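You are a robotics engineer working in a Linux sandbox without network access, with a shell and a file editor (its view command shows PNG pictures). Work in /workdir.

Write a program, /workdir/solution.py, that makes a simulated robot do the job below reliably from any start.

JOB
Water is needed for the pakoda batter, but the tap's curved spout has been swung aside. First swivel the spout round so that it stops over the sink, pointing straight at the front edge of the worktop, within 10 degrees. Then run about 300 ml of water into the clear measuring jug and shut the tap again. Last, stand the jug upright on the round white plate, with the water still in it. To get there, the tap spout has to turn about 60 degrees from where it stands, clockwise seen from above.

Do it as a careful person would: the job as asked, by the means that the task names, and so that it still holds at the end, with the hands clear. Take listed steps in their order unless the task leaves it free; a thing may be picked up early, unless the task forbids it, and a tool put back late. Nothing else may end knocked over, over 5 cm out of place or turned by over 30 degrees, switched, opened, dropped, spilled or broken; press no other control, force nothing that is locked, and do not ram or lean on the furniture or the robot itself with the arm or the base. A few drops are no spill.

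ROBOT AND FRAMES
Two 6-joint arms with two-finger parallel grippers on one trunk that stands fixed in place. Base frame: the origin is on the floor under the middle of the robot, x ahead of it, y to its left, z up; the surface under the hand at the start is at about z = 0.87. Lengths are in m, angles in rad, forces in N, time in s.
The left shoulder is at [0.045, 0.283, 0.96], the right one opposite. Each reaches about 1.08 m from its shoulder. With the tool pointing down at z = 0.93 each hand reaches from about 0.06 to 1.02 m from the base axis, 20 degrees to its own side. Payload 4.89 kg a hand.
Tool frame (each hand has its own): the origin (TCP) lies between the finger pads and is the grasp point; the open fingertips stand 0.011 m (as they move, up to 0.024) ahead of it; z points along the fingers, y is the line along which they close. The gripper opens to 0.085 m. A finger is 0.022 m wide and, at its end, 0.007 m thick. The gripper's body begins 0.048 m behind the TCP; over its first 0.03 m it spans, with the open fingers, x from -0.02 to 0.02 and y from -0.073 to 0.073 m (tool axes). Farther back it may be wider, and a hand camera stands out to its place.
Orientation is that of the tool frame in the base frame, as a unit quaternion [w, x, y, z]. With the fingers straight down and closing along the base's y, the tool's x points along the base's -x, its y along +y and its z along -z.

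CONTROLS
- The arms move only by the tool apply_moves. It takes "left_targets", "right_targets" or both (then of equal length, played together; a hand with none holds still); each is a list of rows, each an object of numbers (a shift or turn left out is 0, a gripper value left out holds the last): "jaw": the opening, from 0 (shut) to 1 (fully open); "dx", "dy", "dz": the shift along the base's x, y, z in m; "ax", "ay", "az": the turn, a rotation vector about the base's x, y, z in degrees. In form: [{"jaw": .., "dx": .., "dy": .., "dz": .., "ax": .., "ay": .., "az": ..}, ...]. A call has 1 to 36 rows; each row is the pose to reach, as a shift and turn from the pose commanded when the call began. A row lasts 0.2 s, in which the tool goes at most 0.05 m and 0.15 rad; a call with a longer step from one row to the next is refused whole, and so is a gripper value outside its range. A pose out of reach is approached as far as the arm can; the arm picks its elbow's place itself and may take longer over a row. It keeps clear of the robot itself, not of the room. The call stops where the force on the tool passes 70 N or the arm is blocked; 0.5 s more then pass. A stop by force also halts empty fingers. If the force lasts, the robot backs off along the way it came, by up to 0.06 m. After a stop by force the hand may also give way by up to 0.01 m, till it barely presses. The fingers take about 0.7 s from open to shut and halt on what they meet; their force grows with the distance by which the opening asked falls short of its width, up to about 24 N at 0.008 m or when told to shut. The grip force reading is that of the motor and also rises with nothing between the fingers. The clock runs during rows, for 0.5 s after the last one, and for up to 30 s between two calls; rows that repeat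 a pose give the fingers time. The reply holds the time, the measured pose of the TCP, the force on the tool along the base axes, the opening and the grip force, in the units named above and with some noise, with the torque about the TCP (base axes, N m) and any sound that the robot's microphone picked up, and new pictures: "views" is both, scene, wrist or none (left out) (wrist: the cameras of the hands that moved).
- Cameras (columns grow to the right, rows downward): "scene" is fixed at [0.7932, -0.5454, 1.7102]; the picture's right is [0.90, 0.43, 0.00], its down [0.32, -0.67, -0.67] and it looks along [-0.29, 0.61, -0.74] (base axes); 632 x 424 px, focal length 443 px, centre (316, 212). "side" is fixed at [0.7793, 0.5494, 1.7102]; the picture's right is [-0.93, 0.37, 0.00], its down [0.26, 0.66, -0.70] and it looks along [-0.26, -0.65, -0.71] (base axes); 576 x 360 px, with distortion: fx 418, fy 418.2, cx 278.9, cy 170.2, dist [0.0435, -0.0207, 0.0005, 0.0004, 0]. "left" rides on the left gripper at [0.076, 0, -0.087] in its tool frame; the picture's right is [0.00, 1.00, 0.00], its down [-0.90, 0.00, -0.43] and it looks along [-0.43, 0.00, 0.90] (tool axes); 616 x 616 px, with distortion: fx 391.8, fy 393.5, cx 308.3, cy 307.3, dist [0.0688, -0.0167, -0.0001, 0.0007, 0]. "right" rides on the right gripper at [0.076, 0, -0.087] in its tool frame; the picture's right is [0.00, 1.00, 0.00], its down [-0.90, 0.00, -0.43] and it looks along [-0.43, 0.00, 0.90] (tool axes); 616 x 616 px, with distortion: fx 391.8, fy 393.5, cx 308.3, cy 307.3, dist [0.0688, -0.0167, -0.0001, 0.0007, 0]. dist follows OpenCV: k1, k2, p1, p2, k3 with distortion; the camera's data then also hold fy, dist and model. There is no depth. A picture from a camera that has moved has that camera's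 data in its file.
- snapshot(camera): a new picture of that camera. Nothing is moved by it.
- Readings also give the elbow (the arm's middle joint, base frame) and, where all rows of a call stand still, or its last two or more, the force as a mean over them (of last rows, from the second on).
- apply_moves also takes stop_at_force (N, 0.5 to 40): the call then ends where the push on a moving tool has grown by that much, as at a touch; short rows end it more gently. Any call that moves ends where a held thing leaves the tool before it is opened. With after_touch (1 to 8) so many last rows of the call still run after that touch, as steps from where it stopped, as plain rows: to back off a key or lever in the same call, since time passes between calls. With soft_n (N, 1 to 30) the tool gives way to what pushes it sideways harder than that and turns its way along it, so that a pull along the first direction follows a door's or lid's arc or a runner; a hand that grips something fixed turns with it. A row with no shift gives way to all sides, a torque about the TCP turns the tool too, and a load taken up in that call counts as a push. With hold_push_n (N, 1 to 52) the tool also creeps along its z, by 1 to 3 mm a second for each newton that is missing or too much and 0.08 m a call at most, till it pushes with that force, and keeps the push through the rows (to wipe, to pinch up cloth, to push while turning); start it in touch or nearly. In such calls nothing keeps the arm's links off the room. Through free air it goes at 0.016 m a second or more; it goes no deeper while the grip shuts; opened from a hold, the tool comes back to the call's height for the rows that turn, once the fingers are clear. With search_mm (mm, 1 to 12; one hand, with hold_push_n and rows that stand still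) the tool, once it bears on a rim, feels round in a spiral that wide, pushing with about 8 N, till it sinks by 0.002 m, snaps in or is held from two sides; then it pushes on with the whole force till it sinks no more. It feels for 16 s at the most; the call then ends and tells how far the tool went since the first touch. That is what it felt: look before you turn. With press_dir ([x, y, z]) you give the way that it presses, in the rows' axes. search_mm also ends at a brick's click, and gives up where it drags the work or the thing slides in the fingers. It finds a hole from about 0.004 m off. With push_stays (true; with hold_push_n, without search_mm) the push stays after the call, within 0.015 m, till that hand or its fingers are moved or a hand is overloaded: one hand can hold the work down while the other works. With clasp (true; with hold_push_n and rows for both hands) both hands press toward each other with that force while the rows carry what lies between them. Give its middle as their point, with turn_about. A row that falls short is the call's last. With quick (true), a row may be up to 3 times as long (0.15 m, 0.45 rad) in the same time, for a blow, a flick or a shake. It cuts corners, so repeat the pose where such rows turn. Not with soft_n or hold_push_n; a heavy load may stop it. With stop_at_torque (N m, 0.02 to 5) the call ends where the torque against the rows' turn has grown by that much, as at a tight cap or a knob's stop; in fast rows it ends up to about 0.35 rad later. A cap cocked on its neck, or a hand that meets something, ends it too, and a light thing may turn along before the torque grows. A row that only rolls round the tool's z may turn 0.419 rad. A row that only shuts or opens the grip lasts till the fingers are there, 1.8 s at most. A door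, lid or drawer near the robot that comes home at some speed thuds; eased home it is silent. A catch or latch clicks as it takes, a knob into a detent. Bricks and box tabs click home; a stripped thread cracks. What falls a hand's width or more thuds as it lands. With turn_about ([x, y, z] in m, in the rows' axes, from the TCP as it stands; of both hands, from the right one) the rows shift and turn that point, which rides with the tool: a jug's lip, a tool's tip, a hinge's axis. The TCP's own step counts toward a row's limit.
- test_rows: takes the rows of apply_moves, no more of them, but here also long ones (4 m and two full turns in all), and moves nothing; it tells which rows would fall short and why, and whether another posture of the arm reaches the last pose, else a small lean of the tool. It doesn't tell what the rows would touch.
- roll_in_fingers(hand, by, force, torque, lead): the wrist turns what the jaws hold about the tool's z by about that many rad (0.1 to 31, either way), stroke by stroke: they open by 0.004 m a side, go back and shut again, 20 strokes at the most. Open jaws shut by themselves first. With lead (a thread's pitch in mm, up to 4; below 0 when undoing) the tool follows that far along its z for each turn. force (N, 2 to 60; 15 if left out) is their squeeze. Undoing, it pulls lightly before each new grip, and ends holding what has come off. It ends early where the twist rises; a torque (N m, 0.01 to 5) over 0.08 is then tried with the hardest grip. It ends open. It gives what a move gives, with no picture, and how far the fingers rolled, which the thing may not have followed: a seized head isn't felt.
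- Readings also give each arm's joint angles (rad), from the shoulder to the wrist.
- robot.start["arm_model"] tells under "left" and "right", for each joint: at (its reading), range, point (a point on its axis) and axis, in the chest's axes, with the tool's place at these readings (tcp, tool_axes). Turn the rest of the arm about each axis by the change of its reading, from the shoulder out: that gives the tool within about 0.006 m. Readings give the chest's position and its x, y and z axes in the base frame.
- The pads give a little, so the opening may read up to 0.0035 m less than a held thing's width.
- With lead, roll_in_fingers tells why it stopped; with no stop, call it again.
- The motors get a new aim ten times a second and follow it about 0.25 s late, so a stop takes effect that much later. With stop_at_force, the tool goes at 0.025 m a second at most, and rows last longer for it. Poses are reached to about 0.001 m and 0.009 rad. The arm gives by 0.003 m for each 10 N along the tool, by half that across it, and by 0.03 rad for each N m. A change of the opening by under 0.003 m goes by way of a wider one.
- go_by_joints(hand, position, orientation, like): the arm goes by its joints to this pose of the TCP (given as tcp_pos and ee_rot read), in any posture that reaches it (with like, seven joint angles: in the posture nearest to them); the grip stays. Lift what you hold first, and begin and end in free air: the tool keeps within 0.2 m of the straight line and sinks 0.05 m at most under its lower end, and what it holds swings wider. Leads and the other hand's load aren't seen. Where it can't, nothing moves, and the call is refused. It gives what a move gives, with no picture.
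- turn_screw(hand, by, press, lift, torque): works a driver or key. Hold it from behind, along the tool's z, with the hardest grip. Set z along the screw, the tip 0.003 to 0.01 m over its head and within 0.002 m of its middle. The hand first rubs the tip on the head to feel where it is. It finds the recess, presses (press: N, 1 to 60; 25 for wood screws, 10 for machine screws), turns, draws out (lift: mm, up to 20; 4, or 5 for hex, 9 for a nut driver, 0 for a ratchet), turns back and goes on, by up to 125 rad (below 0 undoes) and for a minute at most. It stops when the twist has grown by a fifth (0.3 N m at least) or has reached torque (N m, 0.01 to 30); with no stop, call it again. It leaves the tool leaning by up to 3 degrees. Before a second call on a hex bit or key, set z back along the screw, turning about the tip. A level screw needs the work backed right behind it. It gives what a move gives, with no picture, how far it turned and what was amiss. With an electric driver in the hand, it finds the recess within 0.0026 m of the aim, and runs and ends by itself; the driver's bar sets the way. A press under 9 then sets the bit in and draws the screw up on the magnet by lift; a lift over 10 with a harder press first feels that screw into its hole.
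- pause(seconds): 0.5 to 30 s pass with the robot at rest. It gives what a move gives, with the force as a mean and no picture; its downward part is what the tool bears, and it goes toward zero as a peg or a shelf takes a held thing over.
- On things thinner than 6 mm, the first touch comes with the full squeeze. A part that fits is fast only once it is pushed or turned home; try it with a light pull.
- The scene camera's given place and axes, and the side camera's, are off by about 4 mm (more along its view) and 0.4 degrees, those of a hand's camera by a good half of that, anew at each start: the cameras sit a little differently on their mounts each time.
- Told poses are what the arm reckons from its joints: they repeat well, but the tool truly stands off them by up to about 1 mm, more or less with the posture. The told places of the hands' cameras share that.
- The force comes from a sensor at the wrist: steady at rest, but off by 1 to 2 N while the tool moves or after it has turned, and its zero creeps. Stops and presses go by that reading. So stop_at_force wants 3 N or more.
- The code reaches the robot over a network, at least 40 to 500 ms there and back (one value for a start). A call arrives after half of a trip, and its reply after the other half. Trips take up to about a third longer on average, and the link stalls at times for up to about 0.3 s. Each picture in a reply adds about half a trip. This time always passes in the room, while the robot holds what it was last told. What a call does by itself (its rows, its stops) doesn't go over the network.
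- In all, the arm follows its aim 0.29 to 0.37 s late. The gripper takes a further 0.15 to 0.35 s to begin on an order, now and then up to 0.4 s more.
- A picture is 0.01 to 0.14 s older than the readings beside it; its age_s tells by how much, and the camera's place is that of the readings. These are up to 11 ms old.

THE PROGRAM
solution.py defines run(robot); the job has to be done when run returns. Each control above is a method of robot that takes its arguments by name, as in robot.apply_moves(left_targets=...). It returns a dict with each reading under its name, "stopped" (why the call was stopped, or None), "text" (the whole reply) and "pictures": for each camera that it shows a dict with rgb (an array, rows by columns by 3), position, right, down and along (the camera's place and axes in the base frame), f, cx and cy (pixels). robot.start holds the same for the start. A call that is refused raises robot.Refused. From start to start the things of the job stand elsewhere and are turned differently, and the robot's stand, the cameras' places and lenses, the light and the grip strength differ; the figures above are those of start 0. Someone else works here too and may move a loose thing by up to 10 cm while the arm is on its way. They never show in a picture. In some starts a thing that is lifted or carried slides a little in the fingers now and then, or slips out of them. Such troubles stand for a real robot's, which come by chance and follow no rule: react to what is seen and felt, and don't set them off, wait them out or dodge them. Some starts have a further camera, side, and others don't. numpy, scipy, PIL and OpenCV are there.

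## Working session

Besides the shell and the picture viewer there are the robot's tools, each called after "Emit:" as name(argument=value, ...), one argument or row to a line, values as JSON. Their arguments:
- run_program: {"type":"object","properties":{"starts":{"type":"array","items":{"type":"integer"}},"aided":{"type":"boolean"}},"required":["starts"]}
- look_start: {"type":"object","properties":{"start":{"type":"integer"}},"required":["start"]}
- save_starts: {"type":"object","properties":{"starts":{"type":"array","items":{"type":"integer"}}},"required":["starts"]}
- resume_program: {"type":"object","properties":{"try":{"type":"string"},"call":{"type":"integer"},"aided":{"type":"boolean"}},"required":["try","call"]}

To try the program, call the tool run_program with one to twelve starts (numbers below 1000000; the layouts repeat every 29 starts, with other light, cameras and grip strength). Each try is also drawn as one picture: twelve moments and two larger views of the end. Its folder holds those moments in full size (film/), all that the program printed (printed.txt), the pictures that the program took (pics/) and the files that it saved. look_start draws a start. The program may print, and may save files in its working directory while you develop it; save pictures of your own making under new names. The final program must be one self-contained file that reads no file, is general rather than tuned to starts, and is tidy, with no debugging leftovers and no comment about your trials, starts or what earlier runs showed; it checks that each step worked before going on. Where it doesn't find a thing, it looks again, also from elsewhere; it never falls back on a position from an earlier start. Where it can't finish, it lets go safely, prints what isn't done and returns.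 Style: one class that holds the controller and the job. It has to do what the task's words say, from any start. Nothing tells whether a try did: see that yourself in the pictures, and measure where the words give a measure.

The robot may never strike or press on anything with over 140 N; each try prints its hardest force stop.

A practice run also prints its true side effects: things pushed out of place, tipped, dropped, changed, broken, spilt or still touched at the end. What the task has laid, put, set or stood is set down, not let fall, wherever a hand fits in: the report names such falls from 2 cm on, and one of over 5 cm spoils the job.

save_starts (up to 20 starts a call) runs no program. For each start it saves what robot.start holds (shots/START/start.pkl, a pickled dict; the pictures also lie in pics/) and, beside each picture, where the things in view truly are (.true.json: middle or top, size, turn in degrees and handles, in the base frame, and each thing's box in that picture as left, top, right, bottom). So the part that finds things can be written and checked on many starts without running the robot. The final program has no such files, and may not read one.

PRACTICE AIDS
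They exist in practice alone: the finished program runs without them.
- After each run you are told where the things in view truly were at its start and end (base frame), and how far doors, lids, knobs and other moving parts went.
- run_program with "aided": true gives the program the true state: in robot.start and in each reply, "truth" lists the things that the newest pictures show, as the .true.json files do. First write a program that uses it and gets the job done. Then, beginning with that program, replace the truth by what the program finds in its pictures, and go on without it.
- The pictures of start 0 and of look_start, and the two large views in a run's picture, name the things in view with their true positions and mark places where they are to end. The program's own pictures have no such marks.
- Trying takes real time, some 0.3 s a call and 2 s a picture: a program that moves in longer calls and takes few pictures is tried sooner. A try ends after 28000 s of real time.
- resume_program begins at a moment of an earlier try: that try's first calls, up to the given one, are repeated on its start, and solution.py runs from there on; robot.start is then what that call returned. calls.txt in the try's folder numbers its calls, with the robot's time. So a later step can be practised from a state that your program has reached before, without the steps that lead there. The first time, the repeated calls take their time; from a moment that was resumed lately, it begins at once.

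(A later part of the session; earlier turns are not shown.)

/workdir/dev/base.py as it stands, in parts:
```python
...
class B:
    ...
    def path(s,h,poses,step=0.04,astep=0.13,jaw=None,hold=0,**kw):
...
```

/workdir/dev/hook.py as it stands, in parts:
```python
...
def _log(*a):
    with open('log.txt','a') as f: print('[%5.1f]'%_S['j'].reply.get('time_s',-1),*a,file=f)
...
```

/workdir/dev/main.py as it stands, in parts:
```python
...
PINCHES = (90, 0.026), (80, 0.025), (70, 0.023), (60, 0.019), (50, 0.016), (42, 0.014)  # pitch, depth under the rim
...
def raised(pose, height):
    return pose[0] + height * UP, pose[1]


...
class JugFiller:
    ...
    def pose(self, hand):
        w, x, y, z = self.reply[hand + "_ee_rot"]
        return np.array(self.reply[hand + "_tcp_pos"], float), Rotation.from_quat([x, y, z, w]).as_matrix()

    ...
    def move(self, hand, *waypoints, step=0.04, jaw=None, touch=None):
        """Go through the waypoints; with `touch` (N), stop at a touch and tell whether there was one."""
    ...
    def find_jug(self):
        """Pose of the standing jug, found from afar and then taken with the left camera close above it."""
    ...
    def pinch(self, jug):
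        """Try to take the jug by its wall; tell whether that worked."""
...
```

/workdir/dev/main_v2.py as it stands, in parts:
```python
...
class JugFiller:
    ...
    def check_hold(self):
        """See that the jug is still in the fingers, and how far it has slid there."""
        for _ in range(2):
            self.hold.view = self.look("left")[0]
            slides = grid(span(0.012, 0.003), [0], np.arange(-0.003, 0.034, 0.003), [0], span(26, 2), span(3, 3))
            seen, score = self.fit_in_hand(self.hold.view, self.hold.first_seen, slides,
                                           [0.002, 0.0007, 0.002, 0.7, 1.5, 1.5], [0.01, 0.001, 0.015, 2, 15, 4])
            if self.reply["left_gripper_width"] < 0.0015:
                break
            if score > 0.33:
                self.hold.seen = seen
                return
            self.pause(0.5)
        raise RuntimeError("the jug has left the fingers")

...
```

```bash
cd /workdir; cat dev/main.py | sed -n 420,700p
```

```text
            spin = Rotation.from_matrix(rotation @ origin[1].T).as_rotvec(degrees=True)
            row = dict(zip(("dx", "dy", "dz", "ax", "ay", "az"), map(float, [*(position - origin[0]), *spin])))
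            rows.append(row if jaw is None else dict(row, jaw=jaw / FULL_OPENING))
        return {hand + "_targets": rows}

    def can_reach(self, hand, poses):
        return "fall short" not in self.robot.test_rows(**self.rows(hand, poses))["text"]

    def play(self, hand, poses, jaw=None, **options):
        """Send one call of rows; tell whether it ran to its end."""
        self.reply = self.robot.apply_moves(**self.rows(hand, poses, jaw), **options)
        finished = not self.reply["stopped"] and "out of reach" not in self.reply["text"]
        self.commanded[hand] = poses[-1] if finished else self.pose(hand)
        return finished

    def move(self, hand, *waypoints, step=0.04, jaw=None, touch=None):
        """Go through the waypoints; with `touch` (N), stop at a touch and tell whether there was one."""
        poses = interpolate(self.commanded[hand], waypoints, step)
        poses.append(poses[-1])
        options = {} if touch is None else {"stop_at_force": touch}
        for first in range(0, len(poses), MAX_ROWS):
            if not self.play(hand, poses[first:first + MAX_ROWS], jaw, **options):
                break
        self.commanded[hand] = self.pose(hand)
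        if self.reply["stopped"] and touch is not None:
            return True
        if self.reply["stopped"]:
            raise RuntimeError(f"the {hand} hand was stopped: {self.reply['stopped']}")
        if np.linalg.norm(self.pose(hand)[0] - poses[-1][0]) > 0.02:
            raise RuntimeError(f"the {hand} hand fell short of its aim")
        return False

    def set_jaw(self, hand, opening):
        self.play(hand, [self.commanded[hand]] * 3, opening)
        return self.reply[hand + "_gripper_width"]

    def pause(self, seconds):
        self.reply = self.robot.pause(seconds=seconds)

    def look(self, *cameras):
        return [make_view(self.robot.snapshot(camera=name)["pictures"][name]) for name in cameras]

    def aim_camera(self, hand, eye, target):
        """Look at target from eye, or from as near to it as the arm comfortably reaches."""
        while reach_margin(hand, camera_pose(eye, target)) < 0.02:
            eye = eye + 0.01 * unit((SHOULDERS[hand] - eye) * [1, 1, 0])
        self.move(hand, camera_pose(eye, target), jaw=FULL_OPENING)

    def at_tap(self, x, y, z):
        return self.tap[0] + self.tap[1] @ [x, y, z]

    def from_tap(self, position):
        return self.tap[1].T @ (position - self.tap[0])

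    def watch_tap(self, shift=0.0):
        self.aim_camera("left", self.at_tap(-0.52, 0.25 - shift, 0.38 + shift / 2), self.at_tap(-0.12, -0.03, 0.12))

    def watch_worktop(self, shift=0.0):
        eye = np.array([0.36, -0.52, 1.27]) + shift * np.array([1.0, -0.6, 0.6])
        self.aim_camera("right", eye, self.at_tap(-0.31, -0.375, 0.03))

    # ------------------------------------------------------------ the spout

    def find_tap(self):
        views = [make_view(picture) for picture in self.robot.start["pictures"].values()]
        places = grid(np.arange(0.65, 1.15, 0.012), np.arange(-0.2, 0.6, 0.012), span(9, 3))
        for side in (0.25, 0.05, 0.45):
            found, scores = locate(views, sink_outline, WORKTOP_Z, places)
            if scores.max() > 0.3:
                self.tap = np.array([found[0], found[1], WORKTOP_Z]), turn("z", found[2])
                self.watch_tap()
                views = self.look("left") + views
                found, scores = locate(views, sink_outline, WORKTOP_Z, [found])
                if scores[0] > 0.3:
                    self.tap = np.array([found[0], found[1], WORKTOP_Z]), turn("z", found[2])
                    return
            self.aim_camera("left", np.array([0.38, side + 0.1, 1.38]), np.array([0.72, side, WORKTOP_Z]))
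            views = self.look("left", *self.room_cameras)
        raise RuntimeError("the sink was not found")

    def spout_angle(self):
        """Degrees by which the spout stands anticlockwise from pointing at the front edge."""
        for shift in (0.06, 0.12, 0.0):
            views = self.look("left", "right", *self.room_cameras)
            angle, score = best_turn(views, spout_outline, self.tap, "z", span(99, 1.5))
            if score > 0.35:
                return angle
            self.watch_tap(shift)
        raise RuntimeError("the spout was not found")

    def spout_grip(self, angle):
        pipe = self.at_tap(*turn("z", angle) @ [-SPOUT_REACH, 0, SPOUT_BEND_Z - 0.015])
        return drawn_back((pipe, self.tap[1] @ pointing(20 + angle / 3, 32)), 0.004)

    def turn_spout(self):
        """Take the pipe loosely between the fingers and lead it round its pivot."""
        self.watch_tap()
        self.watch_worktop()
        angle = self.spout_angle()
        for _ in range(3):
            if abs(angle) <= 4:
                break
            self.move("right", drawn_back(self.spout_grip(angle), 0.12), jaw=FULL_OPENING)
            if not self.move("right", self.spout_grip(angle), touch=10):
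                self.set_jaw("right", 2 * PIPE_RADIUS + 0.004)
                arc = np.linspace(angle, -0.7 * np.sign(angle), 2 + int(abs(angle) / 5))
                self.move("right", *map(self.spout_grip, arc[1:]))
                self.set_jaw("right", FULL_OPENING)
            self.move("right", drawn_back(self.pose("right"), 0.12))
            angle = self.spout_angle()
        self.watch_worktop()
        if abs(angle) > 7:
            raise RuntimeError(f"the spout still stands {angle:.0f} degrees off")
        print(f"The spout stands {angle:.1f} degrees from straight.")

    # ------------------------------------------------------------ finding the jug and the plate

    def places(self, xs, ys):
        """A grid of places given in the tap's frame, as base-frame x and y."""
        return self.tap[0][:2] + grid(np.arange(*xs, 0.012), np.arange(*ys, 0.012)) @ self.tap[1][:2, :2].T

    def find_plate(self, *hands):
        for shift in (0.08, 0.16, 0.0):
            views = self.look(*hands, *self.room_cameras)
            found, scores = locate(views, plate_outline, WORKTOP_Z, self.places(*BESIDE_SINK))
            if np.sort(scores)[-2:].mean() > 0.45:
                self.plate = np.array([found[0], found[1], WORKTOP_Z + PLATE_FLAT_Z])
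                return
            self.watch_worktop(shift)
        raise RuntimeError("the plate was not found")

    def jug_at(self, views, foot, within=0.012, least_match=0.22):
        """The jug's exact foot if it stands upright at about this one, else None."""
        nearby = foot[:2] + grid(span(0.024, 0.006), span(0.024, 0.006))
        found, scores = locate(views, jug_body_outline, foot[2], nearby)
        if scores.max() > least_match and np.linalg.norm(found - foot[:2]) < within:
            return np.append(found, foot[2])
        return None

    def jug_anywhere(self, views):
        """Foot of the upright jug on the worktop, on the plate or in the sink, or None."""
        for height, area in ((WORKTOP_Z, BESIDE_SINK), (WORKTOP_Z + SINK_FLOOR_Z, IN_SINK)):
            found, scores = locate(views, jug_body_outline, height, self.places(*area))
            if scores.max() > 0.45:
                on_plate = self.plate is not None and np.linalg.norm(found - self.plate[:2]) < PLATE_RADIUS
                return np.append(found, self.plate[2] if on_plate else height)
        return None

    def find_jug(self):
        """Pose of the standing jug, found from afar and then taken with the left camera close above it."""
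        for shift in (0.0, 0.0, 0.08, 0.16, 0.0):
            self.watch_worktop(shift)
            foot = self.jug_anywhere(self.look("right", "left", *self.room_cameras))
            if foot is None:
                self.watch_tap(shift + 0.08)
                continue
            eye = self.at_tap(-0.45, 0.1, 0.33) if self.over_sink(foot) else foot + self.tap[1] @ [-0.19, 0.14, 0.36]
            self.aim_camera("left", eye, foot + 0.07 * UP)
            views = self.look("left", "right", "scene")
            foot = self.jug_at(views[:1], foot, 0.02, 0.3)
            if foot is not None:
                handle, _ = best_turn(views, jug_outline, (foot, np.eye(3)), "z", np.arange(-180, 180, 4.0))
                return foot, turn("z", handle)
        raise RuntimeError("the jug was not found standing upright")

    # ------------------------------------------------------------ holding the jug

    def spout_clearance(self, pose):
        """Gap between the left hand, with its wrist and camera, and the spout."""
        parts = np.vstack([np.linspace([0, 0, -0.07], [0, 0, -0.28], 8), CAMERA_PLACE])
        radii = np.append(np.linspace(0.045, 0.06, 8), 0.035)
        pipe = self.tap[0] + spout_line() @ self.tap[1].T
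        distances = np.linalg.norm((pose[0] + parts @ pose[1].T)[:, None] - pipe, axis=2)
        return (distances - radii[:, None]).min() - PIPE_RADIUS

    def plan_pinch(self, jug):
        """Pose of the hand in the jug's frame: as steep as the arm reaches, clear of handle and lip."""
        handle = bearing_of(jug[1][:, 0])
        for pitch, depth in PINCHES:
            choices = []
            for bearing, side in grid(np.arange(60, 235, 5), [1, -1]):
                free_wall = abs(wrap(2 * (bearing - handle))) / 2
                heading = wrap(bearing + 90 * side)
                at_wall = np.array([PINCH_RADIUS, 0, JUG_HEIGHT - depth]), turn("y", 4) @ pointing(90 * side, pitch)
                hand = compose((jug[0], turn("z", bearing)), at_wall)
                margin = reach_margin("left", raised(hand, 0.07))
                if free_wall >= 52 and -140 <= heading <= 60 and margin > 0.02 and self.spout_clearance(hand) > 0.005:
                    merit = 1000 * min(margin, 0.05) - 0.1 * abs(heading + 40) + 0.3 * min(free_wall, 75)
                    choices.append((merit, compose(inverse(jug), hand)))
            if choices:
                return max(choices, key=lambda choice: choice[0])[1]
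        raise RuntimeError("the jug stands out of the left hand's reach")

    def fit_in_hand(self, view, seat, candidates, spread, likely):
        """The jug's pose in the tool frame, as a shift and turn about the fingers from `seat`, and its match."""
        hand = self.pose("left")

        def pose_of(parameters):
            spins = Rotation.from_rotvec(parameters[:, 3:], degrees=True).as_matrix()
            return hand[0] + (spins @ seat[0] + parameters[:, :3]) @ hand[1].T, hand[1] @ spins @ seat[1]

        best, score = fit([view], held_jug_outline, pose_of, candidates, spread, 0.003, 3, np.array(likely))
        position, rotation = pose_of(best[None])
        return compose(inverse(hand), (position[0], rotation[0])), score

    def settle_over(self, jug, pinch):
        """Bring the open fingers over the rim; return the jug's pose as seen from there, None if it has left."""
        self.move("left", raised(compose(jug, pinch), 0.07), jaw=0.04)
        for _ in range(4):
            foot = self.jug_at(self.look("left"), jug[0])
            if foot is None:
                return None
            steady, jug = np.linalg.norm(foot - jug[0]) < 0.003, (foot, jug[1])
            if steady:
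                return jug
        return None

    def pinch(self, jug):
        """Try to take the jug by its wall; tell whether that worked."""
        pinch = self.plan_pinch(jug)
        jug = self.settle_over(jug, pinch)
        if jug is None:
            return False
        hand = compose(jug, pinch)
        self.move("left", raised(hand, 0.055))
        in_place = not self.move("left", hand, touch=6) and self.jug_at(self.look("left"), jug[0]) is not None
        if in_place and 0.002 < self.set_jaw("left", 0) < 0.012:
            offsets = span(0.006, 0.003)
            seen, score = self.fit_in_hand(
                self.look("left")[0], inverse(pinch), grid(offsets, offsets, offsets, [0], [0], span(8, 4)),
                [0.002, 0.0015, 0.002, 1, 1, 1.5], [0.004, 0.003, 0.004, 1.5, 1.5, 5])
            if score > 0.3:
                self.hold = SimpleNamespace(planned=inverse(pinch), first_seen=seen, seen=seen)
                return True
        self.release_jug()
        return False

    def pick_jug(self):
        """Take the jug from straight above, which lets the camera see the water in it.

        A jug that stands too far away for that is taken with a leaning hand and first stood in the sink.
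        """
        jug = None
        for _ in range(6):
            gripped, jug = self.pinch(jug or self.find_jug()), None
            if not gripped:
                self.move("left", raised(self.pose("left"), 0.06))
                continue
            self.move("left", raised(self.pose("left"), CARRY_HEIGHT), step=0.012)
            self.check_hold()
            if lean_of(-self.pose("left")[1][:, 2]) < 8 or self.over_sink(self.held_jug()[0]):
                return
            self.lower_into_sink()
            jug = self.set_jug_down(self.at_tap(*SINK_ENTRY + SINK_FLOOR_Z * UP))
        raise RuntimeError("the jug could not be gripped")

    def jug_in_hand(self):
        """The jug's pose in the tool frame: as it was gripped, with the slide seen since."""
        return compose(compose(self.hold.seen, inverse(self.hold.first_seen)), self.hold.planned)

    def held_jug(self):
        return compose(self.pose("left"), self.jug_in_hand())

    def check_hold(self):
        """See that the jug is still in the fingers and follow its slide there; return the picture used."""
        view = self.look("left")[0]
        if self.reply["left_gripper_width"] < 0.0015:
            raise RuntimeError("the jug has left the fingers")
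        creep = np.array([0.0007, 0.0007, 0.0007, 0.7, 0.7, 0.7])
        crept, crept_score = self.fit_in_hand(view, self.hold.seen, np.zeros(6), creep, creep)
        slides = grid(span(0.009, 0.003), [0], np.arange(-0.006, 0.025, 0.003), [0], span(10, 2), span(3, 3))
        slid, slid_score = self.fit_in_hand(view, self.hold.seen, slides,
                                            [0.002, 0.0007, 0.002, 0.7, 1.5, 1.5], [0.005, 0.001, 0.01, 1.5, 4, 3])
        if slid_score > max(crept_score + 0.08, 0.5):
            self.hold.seen = slid
        elif crept_score > 0.3:
            self.hold.seen = crept
        return view

    def hand_for(self, foot, facing=None):
        """Hand pose that has the jug upright at `foot`, with the hand on the side given by `facing`."""
```

```bash
cd /workdir; cat dev/main.py | sed -n 700,980p
```

```text
        """Hand pose that has the jug upright at `foot`, with the hand on the side given by `facing`."""
        if facing is None:
            position, rotation = self.held_jug()
            facing = bearing_of(self.pose("left")[0] - position - JUG_HEIGHT * rotation[:, 2])
        hand = inverse(self.jug_in_hand())
        return compose((foot, turn("z", facing - bearing_of(hand[0]))), hand)

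    def carry(self, *feet, facing=None):
        self.move("left", *[self.hand_for(foot, facing) for foot in feet], step=0.025)
        self.check_hold()

    def set_jug_down(self, place):
        """Lower the jug, which hangs just above this place, until it stands; let go and return its pose."""
        self.move("left", self.hand_for(place + 0.014 * UP), step=0.008)
        if not self.move("left", self.hand_for(place - 0.016 * UP), step=0.002, touch=4):
            raise RuntimeError("the jug touched nothing on its way down")
        foot, rotation = self.held_jug()
        self.release_jug()
        return foot, turn("z", bearing_of(rotation[:, 0]))

    def release_jug(self):
        self.set_jaw("left", 0.04)
        self.hold = None
        self.move("left", raised(self.pose("left"), 0.08), step=0.02)

    def over_sink(self, position):
        x, y, _ = self.from_tap(position)
        return -0.422 < x < -0.058 and abs(y) < 0.228

    def sink_facing(self):
        """Side of the jug on which the hand stays clear of the spout and of the other arm."""
        jug_side = self.jug_in_hand()[0][1] > 0
        return bearing_of(self.tap[1][:, 0]) + (190 if jug_side else 140)

    def lower_into_sink(self):
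        x, y, _ = self.from_tap(self.held_jug()[0])
        if x > -0.18:
            self.carry(self.at_tap(-0.18, y, CARRY_HEIGHT))
        for height in (CARRY_HEIGHT, SINK_FLOOR_Z + 0.03):
            self.carry(self.at_tap(*SINK_ENTRY + height * UP), facing=self.sink_facing())

    # ------------------------------------------------------------ the water

    def bring_under_tap(self):
        if not self.over_sink(self.held_jug()[0]):
            self.lower_into_sink()
        facing, below_outlet = self.sink_facing(), self.at_tap(-SPOUT_REACH, 0, SINK_FLOOR_Z + 0.03)
        for _ in range(3):
            self.carry(below_outlet + turn("z", facing) @ [0.022, 0, 0], facing=facing)
            foot, rotation = self.held_jug()
            mouth = foot + JUG_HEIGHT * rotation[:, 2]
            if np.linalg.norm((mouth - below_outlet)[:2]) < 0.032 and lean_of(rotation[:, 2]) < 4:
                return
        raise RuntimeError("the jug does not hang upright under the spout")

    def lever_grip(self, angle):
        """Right hand's pose on the lever's pin; the hand keeps its pitch and rolls with the pin."""
        pin = self.tap[1] @ turn("y", -angle) @ UP
        for pitch in (30, 26, 22):
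            fingers = self.tap[1] @ pointing(33, pitch)
            shut = self.at_tap(*LEVER_HUB + [0, -0.0065, 0.085]), fingers
            if reach_margin("right", drawn_back(shut, 0.01)) > 0.015:
                break
        closing = unit(np.cross(pin, fingers[:, 2]))
        rotation = np.column_stack([np.cross(closing, fingers[:, 2]), closing, fingers[:, 2]])
        return drawn_back((self.at_tap(*LEVER_HUB + [0, -0.0065, 0]) + 0.085 * pin, rotation), 0.01)

    def lever_angle(self):
        """How far the lever stands open, seen by the right hand in front of it."""
        for back in (0.07, 0.13, 0.10):
            hub = self.at_tap(*LEVER_HUB), self.tap[1]
            angle, score = best_turn(self.look("right"), lever_outline, hub, "y", np.arange(-42, 1, 1.0), 0.008, FINE)
            if score > 0.45:
                return -angle
            self.move("right", drawn_back(self.lever_grip(0), back))
        raise RuntimeError("the lever was not found")

    def lever_standby(self):
        return raised(drawn_back(self.lever_grip(0), 0.25), 0.05)

    def face_lever(self):
        """Bring the right hand before the lever and return the lever's angle."""
        self.move("right", self.lever_standby(), drawn_back(self.lever_grip(0), 0.1), jaw=0.048)
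        return self.lever_angle()

    def take_lever(self, angle):
        if self.move("right", self.lever_grip(angle), touch=10):
            self.move("right", drawn_back(self.pose("right"), 0.1))
            raise RuntimeError("the right hand met something on its way to the lever")
        self.on_lever = True
        if not 0.006 < self.set_jaw("right", 0) < 0.018:
            raise RuntimeError("the lever is not between the fingers")

    def work_lever(self, angles):
        """Lead the lever through these angles and press it shut, all in one call."""
        stroke = [self.lever_grip(angle) for angle in [*angles, 0.0] + [LEVER_PRESSED_SHUT] * 3]
        if not self.can_reach("right", stroke):
            raise RuntimeError("the right arm has no room to work the lever")
        self.tap_was_opened, self.done["shut the tap"] = True, False
        if not self.play("right", stroke):
            raise RuntimeError("the lever's stroke was cut short")

    def press_lever_shut(self):
        self.play("right", interpolate(self.commanded["right"], [self.lever_grip(LEVER_PRESSED_SHUT)] * 3, 0.01))

    def leave_lever(self):
        self.set_jaw("right", 0.048)
        self.on_lever = False
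        self.move("right", drawn_back(self.lever_grip(0), 0.1))

    def shut_lever(self, seen_angle):
        """Take the lever, whose angle a picture tells only roughly, and press it home."""
        self.take_lever(seen_angle if seen_angle >= 10 else 2.0)
        self.press_lever_shut()
        self.leave_lever()

    def read_jug(self):
        """The water seen in the held jug (ml or None) and the hand's load (g, with a drifting zero)."""
        self.pause(1.5)
        load = -self.reply["left_mean force"][2] / 9.81 * 1000
        view = self.check_hold()
        return water_in(view, compose(self.pose("left"), self.hold.seen)), load

    def run_water(self):
        """Open the tap in timed spells, reading the level after each."""
        _, load = self.read_jug()
        self.take_lever(0)
        for _ in range(6):
            missing = WANTED_ML - self.water
            if missing < 12:
                break
            angles = lever_angles((0.6 * missing if missing > 200 else missing) / self.flow)
            self.work_lever(angles)
            before, expected = self.water, self.flow * angles.sum()
            self.water += expected
            seen, new_load = self.read_jug()
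            weighed, load = before + new_load - load, new_load
            if seen is not None and min(abs(seen - self.water), abs(seen - weighed)) < 70:
                self.water = seen
            elif abs(weighed - self.water) > 90:
                self.water = max(weighed, 0.0)
            if expected > 80:
                if self.water - before < 0.2 * expected:
                    raise RuntimeError("no water runs into the jug")
                self.flow = (self.water - before) / angles.sum()
        if self.water < WANTED_ML - 25:
            raise RuntimeError(f"the jug holds only about {self.water:.0f} ml")

    def make_sure_tap_is_shut(self):
        """The lever has to stand upright and the level has to stay."""
        for _ in range(3):
            before, _ = self.read_jug()
            angle = self.lever_angle()
            self.pause(2.0)
            after, _ = self.read_jug()
            rising = None not in (before, after) and after - before > 7
            if angle < 10 and not rising:
                self.done["shut the tap"] = True
                return
            self.shut_lever(angle)
        raise RuntimeError("the tap does not shut")

    def fill_jug(self):
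        self.bring_under_tap()
        try:
            self.face_lever()
            self.run_water()
            self.leave_lever()
            self.make_sure_tap_is_shut()
        finally:
            self.withdraw_from_lever()
        print(f"The jug holds about {self.water:.0f} ml and the tap is shut.")

    def withdraw_from_lever(self):
        if self.on_lever:
            self.press_lever_shut()
            self.leave_lever()
        self.move("right", self.lever_standby())

    # ------------------------------------------------------------ the plate

    def jug_is_on_plate(self):
        """Look from the side whether the jug stands upright in the middle of the plate."""
        for shift in (0.0, 0.1):
            self.watch_worktop(shift)
            self.find_plate("right", "left")
            if self.jug_at(self.look("right", "left", "scene"), self.plate, 0.02, 0.4) is not None:
                return True
        return False

    def stand_jug_on_plate(self):
        self.watch_worktop()
        height = WORKTOP_Z + PLATE_RIM_Z + 0.022
        foot = self.held_jug()[0]
        if self.over_sink(foot):
            entry = self.at_tap(*SINK_ENTRY)
            self.carry(*[np.array([entry[0], entry[1], z]) for z in (foot[2], height)], facing=self.sink_facing())
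        self.find_plate("right")
        for _ in range(5):
            self.carry(np.array([self.plate[0], self.plate[1], height]))
            before = self.plate
            self.find_plate("right", "left")
            hanging = self.held_jug()
            if np.linalg.norm(self.plate - before) < 0.006 and np.linalg.norm((hanging[0] - before)[:2]) < 0.006:
                break
        self.set_jug_down(self.plate)
        self.aim_camera("left", self.plate + self.tap[1] @ [-0.06, 0.22, 0.38], self.plate + 0.05 * UP)
        if not self.jug_is_on_plate():
            raise RuntimeError("the jug does not stand in the middle of the plate")
        print("The jug stands on the plate.")

    # ------------------------------------------------------------ the job

    def put_jug_aside(self):
        """Stand a jug that is still held on what lies below it, and lift the left hand clear."""
        if self.hold is not None and self.reply["left_gripper_width"] > 0.0015:
            foot = self.held_jug()[0]
            floor = WORKTOP_Z + (SINK_FLOOR_Z if self.over_sink(foot) else 0.0)
            self.move("left", raised(self.pose("left"), floor - 0.03 - foot[2]), step=0.003, touch=4)
        if self.hold is not None:
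            self.release_jug()
        position, rotation = self.pose("left")
        if self.tap is not None and self.over_sink(position) and position[2] < WORKTOP_Z + 0.15:
            self.move("left", (self.at_tap(-0.36, 0.0, 0.12), rotation), (self.at_tap(-0.42, 0.05, 0.25), rotation))

    def shut_tap_if_in_doubt(self):
        if self.done["shut the tap"]:
            return
        try:
            if not self.on_lever:
                self.shut_lever(self.face_lever())
                self.done["shut the tap"] = self.lever_angle() < 10
        finally:
            self.withdraw_from_lever()

    def do_job(self):
        """Do the steps in their order, as far as they are not found done already."""
        if self.tap is None:
            self.find_tap()
        self.turn_spout()
        self.done["turn the spout"] = True
        self.pick_jug()
        if self.tap_was_opened:
            self.water = self.read_jug()[0] or 0.0
        if self.water < WANTED_ML - 25:
            self.done["run 300 ml into the jug"] = False
            self.fill_jug()
        self.done["run 300 ml into the jug"] = abs(self.water - WANTED_ML) < 40
        self.stand_jug_on_plate()
        self.done["stand the jug on the plate"] = True

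    def attempt(self, step):
        try:
            step()
            return True
        except (RuntimeError, self.robot.Refused) as trouble:
            print(f"Trouble: {trouble}.")
            return False

    def run(self):
        for _ in range(4):
            if self.attempt(self.do_job):
                break
            self.attempt(self.put_jug_aside)
            self.attempt(self.shut_tap_if_in_doubt)
            if self.hold is not None or self.on_lever:
                break
        left_over = [step for step, done in self.done.items() if not done]
        print("Not done: " + ", ".join(left_over) + "." if left_over else "The job is done.")


def run(robot):
    JugFiller(robot).run()
```

```bash
cd /workdir; cat dev/hook.py; cat dev/faults.py; cat dev/mkf.py; cat dev/lev.py; cat dev/ed.py; ls; ls runs 2>/dev/null | tail -20
```

```text
# ======== dev hook ========
import pickle as _pk, time as _t, functools as _ft
np.set_printoptions(precision=4,suppress=True,linewidth=200)
_REC=[]; _S={}
def _log(*a):
    with open('log.txt','a') as f: print('[%5.1f]'%_S['j'].reply.get('time_s',-1),*a,file=f)
def _wrapf(name,fmt):
    f=globals()[name]
    def g(*a,**k):
        r=f(*a,**k); _log(name,*fmt(a,r)); return r
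    globals()[name]=g
_wrapf('locate',lambda a,r:(a[1].__name__,round(a[2],3),r[0],r[1].round(2)))
_wrapf('best_turn',lambda a,r:(a[1].__name__,r[0],round(r[1],2)))
_wrapf('water_in',lambda a,r:(r and round(r),))
_wrapf('lever_angles',lambda a,r:(round(a[0]),len(r)))
def _wrapm(name,fmt):
    f=getattr(JugFiller,name)
    def g(s,*a,**k):
        r=f(s,*a,**k); o=fmt(s,a,r)
        if o is not None: _log(name,*o)
        return r
    setattr(JugFiller,name,g)
def _ih(s,a,r):
    d=compose(r[0],inverse(a[1])); return (d[0]*1000).round(0),Rotation.from_matrix(d[1]).as_rotvec(degrees=True).round(0),round(r[1],2),'w',s.reply['left_gripper_width']
_wrapm('fit_in_hand',_ih)
_wrapm('read_jug',lambda s,a,r:('weight',round(r[1])))
_wrapm('play',lambda s,a,r:None if r else (a[0],s.reply['stopped'] and s.reply['stopped'][:110],s.reply[a[0]+'_ft_force'],[l for l in s.reply['text'].split('\n') if 'reach' in l]))
_wrapm('work_lever',lambda s,a,r:(s.reply.get('right_mean force'),s.reply['right_gripper_width']))
_wrapm('take_lever',lambda s,a,r:(s.reply.get('right_mean force'),s.reply['right_gripper_width']))
_wrapm('plan_pinch',lambda s,a,r:('bearing %.0f pitch %.0f heading %.0f'%(bearing_of(a[0][1]@r[0])%360,np.degrees(np.arcsin(-r[1][2,2])),bearing_of(a[0][1]@r[1]@[1,0,0]*-1)),))
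_wrapm('set_jug_down',lambda s,a,r:(a[0],r[0]))
def _look(s,*cams):
    out=[]
    for c in cams:
        r=s.robot.snapshot(camera=c); out.append(make_view(r['pictures'][c]))
        import inspect; st=[f.function for f in inspect.stack()[1:4]]
        _REC.append(dict(tag=st[0],stack=st,cam=c,pic=r['pictures'][c],last={k:v for k,v in s.reply.items() if k not in('pictures','truth')},hold=s.hold and dict(seen=s.hold.seen,first=s.hold.first_seen,planned=s.hold.planned)))
    return out
JugFiller.look=_look
def run(robot):
    j=_S['j']=JugFiller(robot)
    try:
        j.run()
    finally:
        _log('cpu',_t.process_time(),'pictures',len(_REC)); _pk.dump(_REC,open('rec.pkl','wb'))

# ======== dev fault injection ========
def _drop(j):
    j.set_jaw('left',0.03); j.pause(1.0); j.move('left',raised(j.pose('left'),0.03)); j.set_jaw('left',0); _log('DROPPED')
def _once(name,when,act,after=True):
    f=getattr(JugFiller,name); st={'n':0,'fired':False}
    def g(s,*a,**k):
        st['n']+=1; go=not st['fired'] and when(s,st['n'],a)
        if go: st['fired']=True
        if go and not after: act(s)
        r=f(s,*a,**k)
        if go and after: act(s)
        return r
    setattr(JugFiller,name,g)
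def _force(pitches,side=None):
    f=JugFiller.plan_pinch
    def g(s,jug):
        global PINCHES
        keep=PINCHES
        if not s.over_sink(jug[0]): PINCHES=[p for p in keep if p[0] in pitches]
        try: return f(s,jug)
        finally: PINCHES=keep
    JugFiller.plan_pinch=g
def _shove(to):
    def act(j):
        global PINCHES
        keep=PINCHES; PINCHES=[p for p in keep if p[0]<=42]
        while not j.pinch(j.find_jug()): j.move('left',raised(j.pose('left'),0.06))
        PINCHES=keep
        j.move('left',raised(j.pose('left'),0.02),step=0.012); j.carry(np.array([*to,0.89])); j.set_jug_down(np.array([*to,0.87])); j.watch_tap(); _log('SHOVED')
    _once('pick_jug',lambda s,n,a:True,act,after=False)
def _scenario(name,robot):
    global WANTED_ML
    if name=='p50': _force([50])
    if name=='p42': _force([42])
    if name=='far2': _shove([0.835,-0.27])
    if name=='far27': _shove([0.80,-0.28])
    if name=='drop_worktop': _once('check_hold',lambda s,n,a:True,_drop,after=False)
    if name=='drop_sink': _once('work_lever',lambda s,n,a:True,_drop)
    if name=='drop_high': _once('check_hold',lambda s,n,a:s.over_sink(s.held_jug()[0]),_drop,after=False)
    if name=='drop_plate': _once('check_hold',lambda s,n,a:s.plate is not None,_drop,after=False)
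    if name=='plate':
        def act(s): s.plate=s.plate+[0.05,0.07,0]
        _once('find_plate',lambda s,n,a:True,act); robot.start['pictures'].pop('side',None)
    if name=='topup':
        f=JugFiller.run_water
        def g(s):
            global WANTED_ML
            WANTED_ML=240.; f(s)
            for extra in (14,20,30):
                s.leave_lever(); s.water=s.read_jug()[0]; WANTED_ML=s.water+extra; _log('TOPUP',s.water,extra); f(s)
            WANTED_ML=300.
        JugFiller.run_water=g
    if name=='left_open':
        def act(s):
            s.play('right',[s.lever_grip(a) for a in (3,6,6)]); s.set_jaw('right',0.048); s.on_lever=False; s.move('right',drawn_back(s.lever_grip(6),0.1)); _log('LEFT OPEN'); raise RuntimeError('injected')
        _once('work_lever',lambda s,n,a:True,act)
    if name=='drip':
        def act(s):
            s.play('right',[s.lever_grip(a) for a in (2,5,5)]); _log('DRIP')
        _once('leave_lever',lambda s,n,a:True,act,after=False)
_run=run
def run(robot):
    for key,name in _PLAN:
        if np.allclose(key,robot.start['left_tcp_pos']+robot.start['right_tcp_pos'],atol=6e-4): print('scenario',name); _scenario(name,robot)
    _run(robot)
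import sys; from truth import start
plan=[(list(start(int(a.split('=')[0]))['left_tcp_pos'])+list(start(int(a.split('=')[0]))['right_tcp_pos']),a.split('=')[1]) for a in sys.argv[1:]]
open('/workdir/solution.py','w').write(''.join(open('/workdir/dev/'+f).read() for f in ('main.py','hook.py','faults.py'))+'_PLAN=%r\n'%plan)
import sys,glob,os,re,json; sys.path.insert(0,'/workdir/dev')
from gauge import *
from PIL import Image
ims=[];L=[]
for d in sorted(sum([glob.glob('/workdir/runs/%s*'%a) for a in sys.argv[1:]],[])):
    f=sorted(glob.glob(d+'/pics/*_right.png'))[-1]; pic=json.load(open(f[:-3]+'json')); pic['rgb']=np.array(Image.open(f).convert('RGB')); v=make_view(pic)
    pl,_=locate([v],plate_outline,0.87,grid(np.arange(0.3,0.8,0.012),np.arange(-0.45,0.05,0.012)))
    ml,J,h,sc=gauge(v,np.array([*pl,0.876]))
    ring=lambda e:[curve(round_points(np.arange(0,360,20.),jug_radius(h)-0.0017,h))]
    im=draw(v,[(ring,J,np.eye(3))],2)
    u=(project(v,J+[0,0,0.06])*2).astype(int); im=np.pad(im,((130,130),(130,130),(0,0)))[u[1]:u[1]+260,u[0]:u[0]+260][::-1,::-1].copy()
    n=os.path.basename(d); ims.append(im); L.append('%s %.0f'%(n[4:],ml[2]))
    print(n,'gauge %.0f ml (%.0f/%.0f)'%(ml[2],ml[0],ml[1]),'fit %.2f'%sc,'off centre %.0f mm'%(1000*np.linalg.norm(J[:2]-pl)),'| program:',re.findall(r'holds about (\d+)',open(d+'/printed.txt').read()))
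mont(ims,'/workdir/v.png',6,1,L)
class Ed:
    def __init__(s,f='/workdir/dev/main.py'): s.f=f; s.s=open(f).read()
    def rep(s,a,b,n=1):
        assert s.s.count(a)==n,(s.s.count(a),a); s.s=s.s.replace(a,b)
    def between(s,a,b,new):
        i=s.s.index(a); k=s.s.index(b,i); s.s=s.s[:i]+new+s.s[k:]
    def save(s): open(s.f,'w').write(s.s)
dev
m0.png
m1.png
m2.png
pics
runs
shots
solution.py
start0
tab.py
v.png
v2.png
013_start57
013_start59
013_start60
013_start62
013_start65
013_start66
013_start67
013_start68
013_start87
014_start60
015_start0
015_start1
015_start2
015_start24
015_start3
015_start4
015_start5
015_start7
015_start8
015_start9
```

```bash
cd /workdir; python3 - <<'E'
import re
s=open('dev/faults.py').read()
s=s.replace("        while not j.pinch(j.find_jug()): j.move('left',raised(j.pose('left'),0.06))\n","        for _ in range(2):\n            if j.pinch(j.find_jug()): break\n            j.move('left',raised(j.pose('left'),0.06))\n        else:\n            PINCHES=keep; _log('SHOVE FAILED'); return\n")
open('dev/faults.py','w').write(s)
E
grep -n "while" dev/faults.py dev/main.py dev/hook.py; ls runs; grep -h "work_lever\|take_lever" runs/013_*/log.txt | head -50; cat runs/015_start5/log.txt; cat runs/015_start5/printed.txt
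```

```text
dev/main.py:403:        self.hold = None        # how the jug sits in the left hand, while it does
dev/main.py:464:        while reach_margin(hand, camera_pose(eye, target)) < 0.02:
003_start0
004_start0
005_start0
006_start0
006_start29
006_start58
007_start2
007_start6
008_start1
008_start10
008_start3
008_start4
008_start5
008_start7
008_start8
008_start9
009_start3
010_start31
010_start32
011_start40
011_start41
011_start42
011_start43
011_start44
011_start45
011_start46
011_start47
011_start48
011_start49
011_start50
011_start51
012_start53
012_start56
012_start63
012_start64
013_start52
013_start54
013_start55
013_start57
013_start59
013_start60
013_start62
013_start65
013_start66
013_start67
013_start68
013_start87
014_start60
015_start0
015_start1
015_start2
015_start24
015_start3
015_start4
015_start5
015_start7
015_start8
015_start9
[117.6] take_lever [-1.51, 1.25, 0.1] 0.0119
[124.8] work_lever [-21.24, -2.42, 0.0] 0.0112
[133.3] work_lever [-21.38, -2.18, -0.15] 0.0112
[ 84.5] take_lever [-1.03, 1.49, 0.05] 0.0117
[ 91.7] work_lever [-18.7, -1.33, 0.9] 0.0112
[100.0] work_lever [-18.35, -1.12, 1.2] 0.0112
[ 92.7] take_lever [-2.7, 3.69, -0.2] 0.0121
[100.0] work_lever [-19.08, 1.68, -0.01] 0.0112
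[110.5] work_lever [-19.23, 2.15, -0.02] 0.0112
[ 85.0] take_lever [-1.17, 0.78, 0.28] 0.012
[ 92.2] work_lever [-15.05, -2.54, 0.03] 0.0112
[100.6] work_lever [-16.4, -1.97, 0.49] 0.0112
[106.1] work_lever [-15.76, -1.58, 0.22] 0.0112
[150.1] take_lever [-1.54, 0.89, 0.18] 0.012
[157.6] work_lever [-21.14, -3.09, 0.43] 0.0112
[166.8] work_lever [-19.9, -1.93, 0.63] 0.0112
[127.0] take_lever [-0.88, 0.37, -0.08] 0.012
[128.2] work_lever None 0.012
[198.2] take_lever [-2.75, 5.42, -0.04] 0.0112
[205.4] work_lever [-7.72, 3.29, 0.92] 0.0112
[ 92.4] take_lever [0.32, -0.92, -0.32] 0.0121
[ 99.7] work_lever [-12.73, -4.01, 0.19] 0.0112
[108.9] work_lever [-13.91, -3.65, 0.39] 0.0112
[ 79.5] take_lever [-0.21, -1.52, -0.26] 0.012
[ 86.6] work_lever [-14.59, -4.19, -0.09] 0.0112
[ 94.1] work_lever [-14.62, -3.56, -0.46] 0.0112
[ 87.7] take_lever [-0.49, -1.7, 0.59] 0.012
[ 94.9] work_lever [-13.58, -5.88, 0.39] 0.0112
[103.1] work_lever [-13.5, -5.76, 0.82] 0.0112
[ 87.5] take_lever [0.68, -3.39, 0.23] 0.012
[ 94.7] work_lever [-15.11, -8.46, 0.66] 0.0112
[103.4] work_lever [-12.21, -6.53, 1.09] 0.0112
[102.4] take_lever [-0.99, 1.07, -0.38] 0.0115
[109.6] work_lever [-21.99, -5.8, -0.06] 0.0113
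[117.9] work_lever [-19.03, -4.94, 1.77] 0.0113
[104.2] take_lever [-4.32, 4.58, 0.34] 0.0121
[111.7] work_lever [-28.02, 0.92, -1.45] 0.0112
[122.1] work_lever [-30.07, 0.94, -0.03] 0.0112
[  0.0] locate sink_outline 0.87 [0.96   0.1547 0.1604] [0.73 0.3  0.48 0.66]
[  5.4] locate sink_outline 0.87 [ 0.9594  0.1543 -0.0298] [0.52 0.73 0.3  0.48 0.66]
[ 10.6] best_turn spout_outline 60.0 0.6
[ 33.8] best_turn spout_outline 0.0 0.69
[ 42.4] locate jug_body_outline 0.87 [ 0.797  -0.1802] [0.73 0.66 0.76 0.61]
[ 49.1] locate jug_body_outline 0.87 [ 0.794  -0.1783] [0.62]
[ 49.1] best_turn jug_outline -148.0 0.74
[ 49.1] plan_pinch bearing 110 pitch 50 heading 23
[ 54.9] locate jug_body_outline 0.87 [ 0.7964 -0.1779] [0.26]
[ 60.4] locate jug_body_outline 0.87 [ 0.7978 -0.1775] [0.39]
[ 63.4] fit_in_hand [-1.  2. -1.] [-0.  0. -1.] 0.41 w 0.008
[ 66.1] fit_in_hand [-0. -0.  0.] [ 0.  0. -0.] 0.41 w 0.008
[ 66.1] fit_in_hand [-3. -1.  3.] [-0.  1.  0.] 0.42 w 0.008
[ 68.6] fit_in_hand [-0. -0. -0.] [-0. -0.  0.] 0.41 w 0.008
[ 68.6] fit_in_hand [ 1. -0. -1.] [ 0. -0.  0.] 0.41 w 0.008
[ 73.0] fit_in_hand [-0.  1. -0.] [ 0. -1. -0.] 0.34 w 0.0084
[ 73.0] fit_in_hand [ 4.  1. -4.] [ 0. -1. -1.] 0.37 w 0.0084
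[ 76.8] fit_in_hand [ 0.  1. -1.] [ 0. -0.  0.] 0.37 w 0.0084
[ 76.8] fit_in_hand [ 4.  0. -4.] [ 0. -0.  0.] 0.4 w 0.0084
[ 82.2] play left stopped in row 8 (left hand): the force on the tool changed by as much as was asked; the commanded pose now li [0.7, 0.1, 0.9] []
[ 86.4] set_jug_down [0.6994 0.0894 0.698 ] [0.6991 0.0888 0.7014]
[ 86.4] plan_pinch bearing 165 pitch 86 heading -105
[ 92.1] locate jug_body_outline 0.701 [0.695  0.0911] [0.45]
[ 92.1] locate jug_body_outline 0.701 [0.6952 0.0913] [0.47]
[ 98.4] locate jug_body_outline 0.701 [0.6942 0.0912] [0.52]
[101.4] fit_in_hand [ 3. -4. -2.] [ 0. -0.  1.] 0.68 w 0.0034
[104.0] fit_in_hand [ 0.  0. -0.] [ 0. -0.  0.] 0.66 w 0.0034
[104.0] fit_in_hand [ 0.  0. -0.] [ 0. -0.  0.] 0.66 w 0.0034
[107.2] fit_in_hand [ 0.  0. -0.] [0. 0. 0.] 0.7 w 0.0034
[107.2] fit_in_hand [ 1.  0. -0.] [0. 0. 0.] 0.7 w 0.0034
[113.3] best_turn lever_outline 0.0 0.99
[116.3] fit_in_hand [ 0. -0.  0.] [-0.  0.  0.] 0.72 w 0.0034
[116.3] fit_in_hand [ 0. -0.  0.] [-0.  0.  0.] 0.72 w 0.0034
[116.3] water_in None
[116.3] read_jug weight 195
[125.0] take_lever [-1.66, 0.55, -0.05] 0.0122
[125.0] lever_angles 514 28
[132.7] work_lever [-17.18, -1.36, 0.51] 0.011
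[135.1] fit_in_hand [-0. -0.  0.] [0. 0. 0.] 0.71 w 0.0034
[135.1] fit_in_hand [-0. -0.  0.] [0. 0. 0.] 0.71 w 0.0034
[135.1] water_in 186
[135.1] read_jug weight 389
[135.1] lever_angles 317 18
[142.0] work_lever [-17.4, -0.77, 0.54] 0.011
[144.4] fit_in_hand [-0.  0.  0.] [0. 0. 0.] 0.73 w 0.0034
[144.4] fit_in_hand [-0.  0.  0.] [ 0.  0. -0.] 0.73 w 0.0034
[144.4] water_in 300
[144.4] read_jug weight 473
[152.6] fit_in_hand [-0.  0. -0.] [ 0. -0.  0.] 0.71 w 0.0034
[152.6] fit_in_hand [-0.  0. -0.] [ 0.  0. -0.] 0.71 w 0.0034
[152.6] water_in 296
[152.6] read_jug weight 499
[152.6] best_turn lever_outline -1.0 1.0
[159.6] fit_in_hand [-0.  0.  0.] [ 0.  0. -0.] 0.7 w 0.0034
[159.6] fit_in_hand [-0.  0.  0.] [-0.  0. -0.] 0.71 w 0.0034
[159.6] water_in 298
[159.6] read_jug weight 530
[170.3] fit_in_hand [-0. -0. -0.] [-0. -0. -0.] 0.69 w 0.0034
[170.3] fit_in_hand [-0. -0. -0.] [-0. -0. -0.] 0.69 w 0.0034
[170.3] locate plate_outline 0.87 [ 0.5017 -0.212 ] [0.93 0.92 0.7 ]
[177.6] fit_in_hand [ 0. -0.  0.] [ 0. -0.  0.] 0.63 w 0.0034
[177.6] fit_in_hand [-0.  0.  2.] [0. 0. 0.] 0.63 w 0.0034
[177.6] locate plate_outline 0.87 [ 0.5012 -0.2112] [0.7  0.54 0.73 0.64]
[185.7] play left stopped in row 8 (left hand): the force on the tool changed by as much as was asked; the commanded pose now li [0.5, 0.0, -3.1] []
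[190.1] set_jug_down [ 0.5012 -0.2112  0.876 ] [ 0.5012 -0.2112  0.8778]
[193.6] locate plate_outline 0.87 [ 0.5011 -0.2121] [0.76 0.71 0.81 0.68]
[193.6] locate jug_body_outline 0.876 [ 0.4992 -0.2129] [0.54 0.49 0.66]
[193.6] cpu 18.249264942 pictures 52
scenario p50
The spout stands 0.0 degrees from straight.
The jug holds about 300 ml and the tap is shut.
The jug stands on the plate.
The job is done.
```

```bash
cd /workdir; cp dev/main.py dev/main_v4.py; cat runs/015_start2/log.txt | head -40; cat dev/truth.py; python3 - <<'E'
import sys; sys.path.insert(0,'/workdir/dev')
from truth import *
import json,glob
print(glob.glob('/workdir/shots/2/*'), glob.glob('/workdir/shots/2/pics/*'))
E
```

```text
[  0.0] locate sink_outline 0.87 [ 0.96    0.1562 -0.0813] [0.44 0.35 0.56 0.61]
[  5.8] locate sink_outline 0.87 [ 0.9602  0.1577 -0.0942] [0.57 0.44 0.35 0.56 0.61]
[ 10.9] best_turn spout_outline 60.0 0.62
[ 33.4] best_turn spout_outline 0.0 0.7
[ 41.4] locate jug_body_outline 0.87 [ 0.7979 -0.1805] [0.7  0.6  0.75 0.69]
[ 47.7] locate jug_body_outline 0.87 [ 0.7945 -0.1784] [0.77]
[ 47.7] best_turn jug_outline -104.0 0.74
[ 47.7] plan_pinch bearing 180 pitch 42 heading -94
[ 53.0] locate jug_body_outline 0.87 [ 0.797  -0.1767] [0.34]
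[ 53.0] locate jug_body_outline 0.87 [ 0.7972 -0.1768] [0.33]
[ 59.0] locate jug_body_outline 0.87 [ 0.797  -0.1946] [0.33]
[ 66.2] locate jug_body_outline 0.87 [ 0.7994 -0.1828] [0.7  0.17 0.49 0.71]
[ 71.9] locate jug_body_outline 0.87 [ 0.7944 -0.1783] [0.77]
[ 71.9] best_turn jug_outline -104.0 0.74
[ 71.9] plan_pinch bearing 180 pitch 42 heading -94
[ 77.2] locate jug_body_outline 0.87 [ 0.7972 -0.1771] [0.34]
[ 77.2] locate jug_body_outline 0.87 [ 0.7973 -0.1769] [0.34]
[ 83.2] locate jug_body_outline 0.87 [ 0.7968 -0.1946] [0.31]
[ 90.5] locate jug_body_outline 0.87 [ 0.7995 -0.183 ] [0.71 0.17 0.49 0.71]
[ 96.4] locate jug_body_outline 0.87 [ 0.7946 -0.1783] [0.8]
[ 96.4] best_turn jug_outline -104.0 0.74
[ 96.4] plan_pinch bearing 180 pitch 42 heading -94
[101.6] locate jug_body_outline 0.87 [ 0.7969 -0.1774] [0.34]
[107.0] locate jug_body_outline 0.87 [ 0.7967 -0.1979] [0.32]
[114.1] locate jug_body_outline 0.87 [ 0.7994 -0.1826] [0.69 0.17 0.51 0.71]
[119.9] locate jug_body_outline 0.87 [ 0.7946 -0.1783] [0.76]
[119.9] best_turn jug_outline -104.0 0.74
[119.9] plan_pinch bearing 180 pitch 42 heading -94
[125.0] locate jug_body_outline 0.87 [ 0.7971 -0.1765] [0.33]
[125.0] locate jug_body_outline 0.87 [ 0.7971 -0.1768] [0.33]
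[130.9] locate jug_body_outline 0.87 [ 0.7968 -0.1954] [0.31]
[138.2] locate jug_body_outline 0.87 [ 0.7995 -0.1827] [0.71 0.19 0.51 0.71]
[144.0] locate jug_body_outline 0.87 [ 0.7943 -0.1785] [0.75]
[144.0] best_turn jug_outline -104.0 0.73
[144.0] plan_pinch bearing 180 pitch 42 heading -94
[149.2] locate jug_body_outline 0.87 [ 0.7972 -0.1773] [0.33]
[149.2] locate jug_body_outline 0.87 [ 0.7972 -0.177 ] [0.33]
[155.1] locate jug_body_outline 0.87 [ 0.7969 -0.1968] [0.33]
[162.2] locate jug_body_outline 0.87 [ 0.7995 -0.1826] [0.69 0.18 0.49 0.71]
[167.9] locate jug_body_outline 0.87 [ 0.7946 -0.1783] [0.78]
import pickle, json, glob, numpy as np
def truth(s):
    T={}
    for f in glob.glob(f'/workdir/shots/{s}/pics/*.true.json'):
        for t in json.load(open(f))['things']:
            if 'centre' in t or t['name'] not in T: T[t['name']]=t
    j=T['measuring jug']; y=np.radians(j['yaw']); p=T['side plate']
    return dict(tap=np.array(T['tap spout']['pivot'][:2]),jug=np.array(j['centre'][:2])-0.0135*np.array([np.cos(y),np.sin(y)]),handle=j['yaw'],plate=np.array(p.get('centre',p.get('top'))[:2]))
def start(s): return pickle.load(open(f'/workdir/shots/{s}/start.pkl','rb'))
['/workdir/shots/2/start.pkl', '/workdir/shots/2/pics'] ['/workdir/shots/2/pics/000_scene.png', '/workdir/shots/2/pics/000_left.json', '/workdir/shots/2/pics/000_left.png', '/workdir/shots/2/pics/000_side.true.json', '/workdir/shots/2/pics/000_scene.json', '/workdir/shots/2/pics/000_scene.true.json', '/workdir/shots/2/pics/000_right.true.json', '/workdir/shots/2/pics/000_right.png', '/workdir/shots/2/pics/000_left.true.json', '/workdir/shots/2/pics/000_side.json', '/workdir/shots/2/pics/000_right.json', '/workdir/shots/2/pics/000_side.png']
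```

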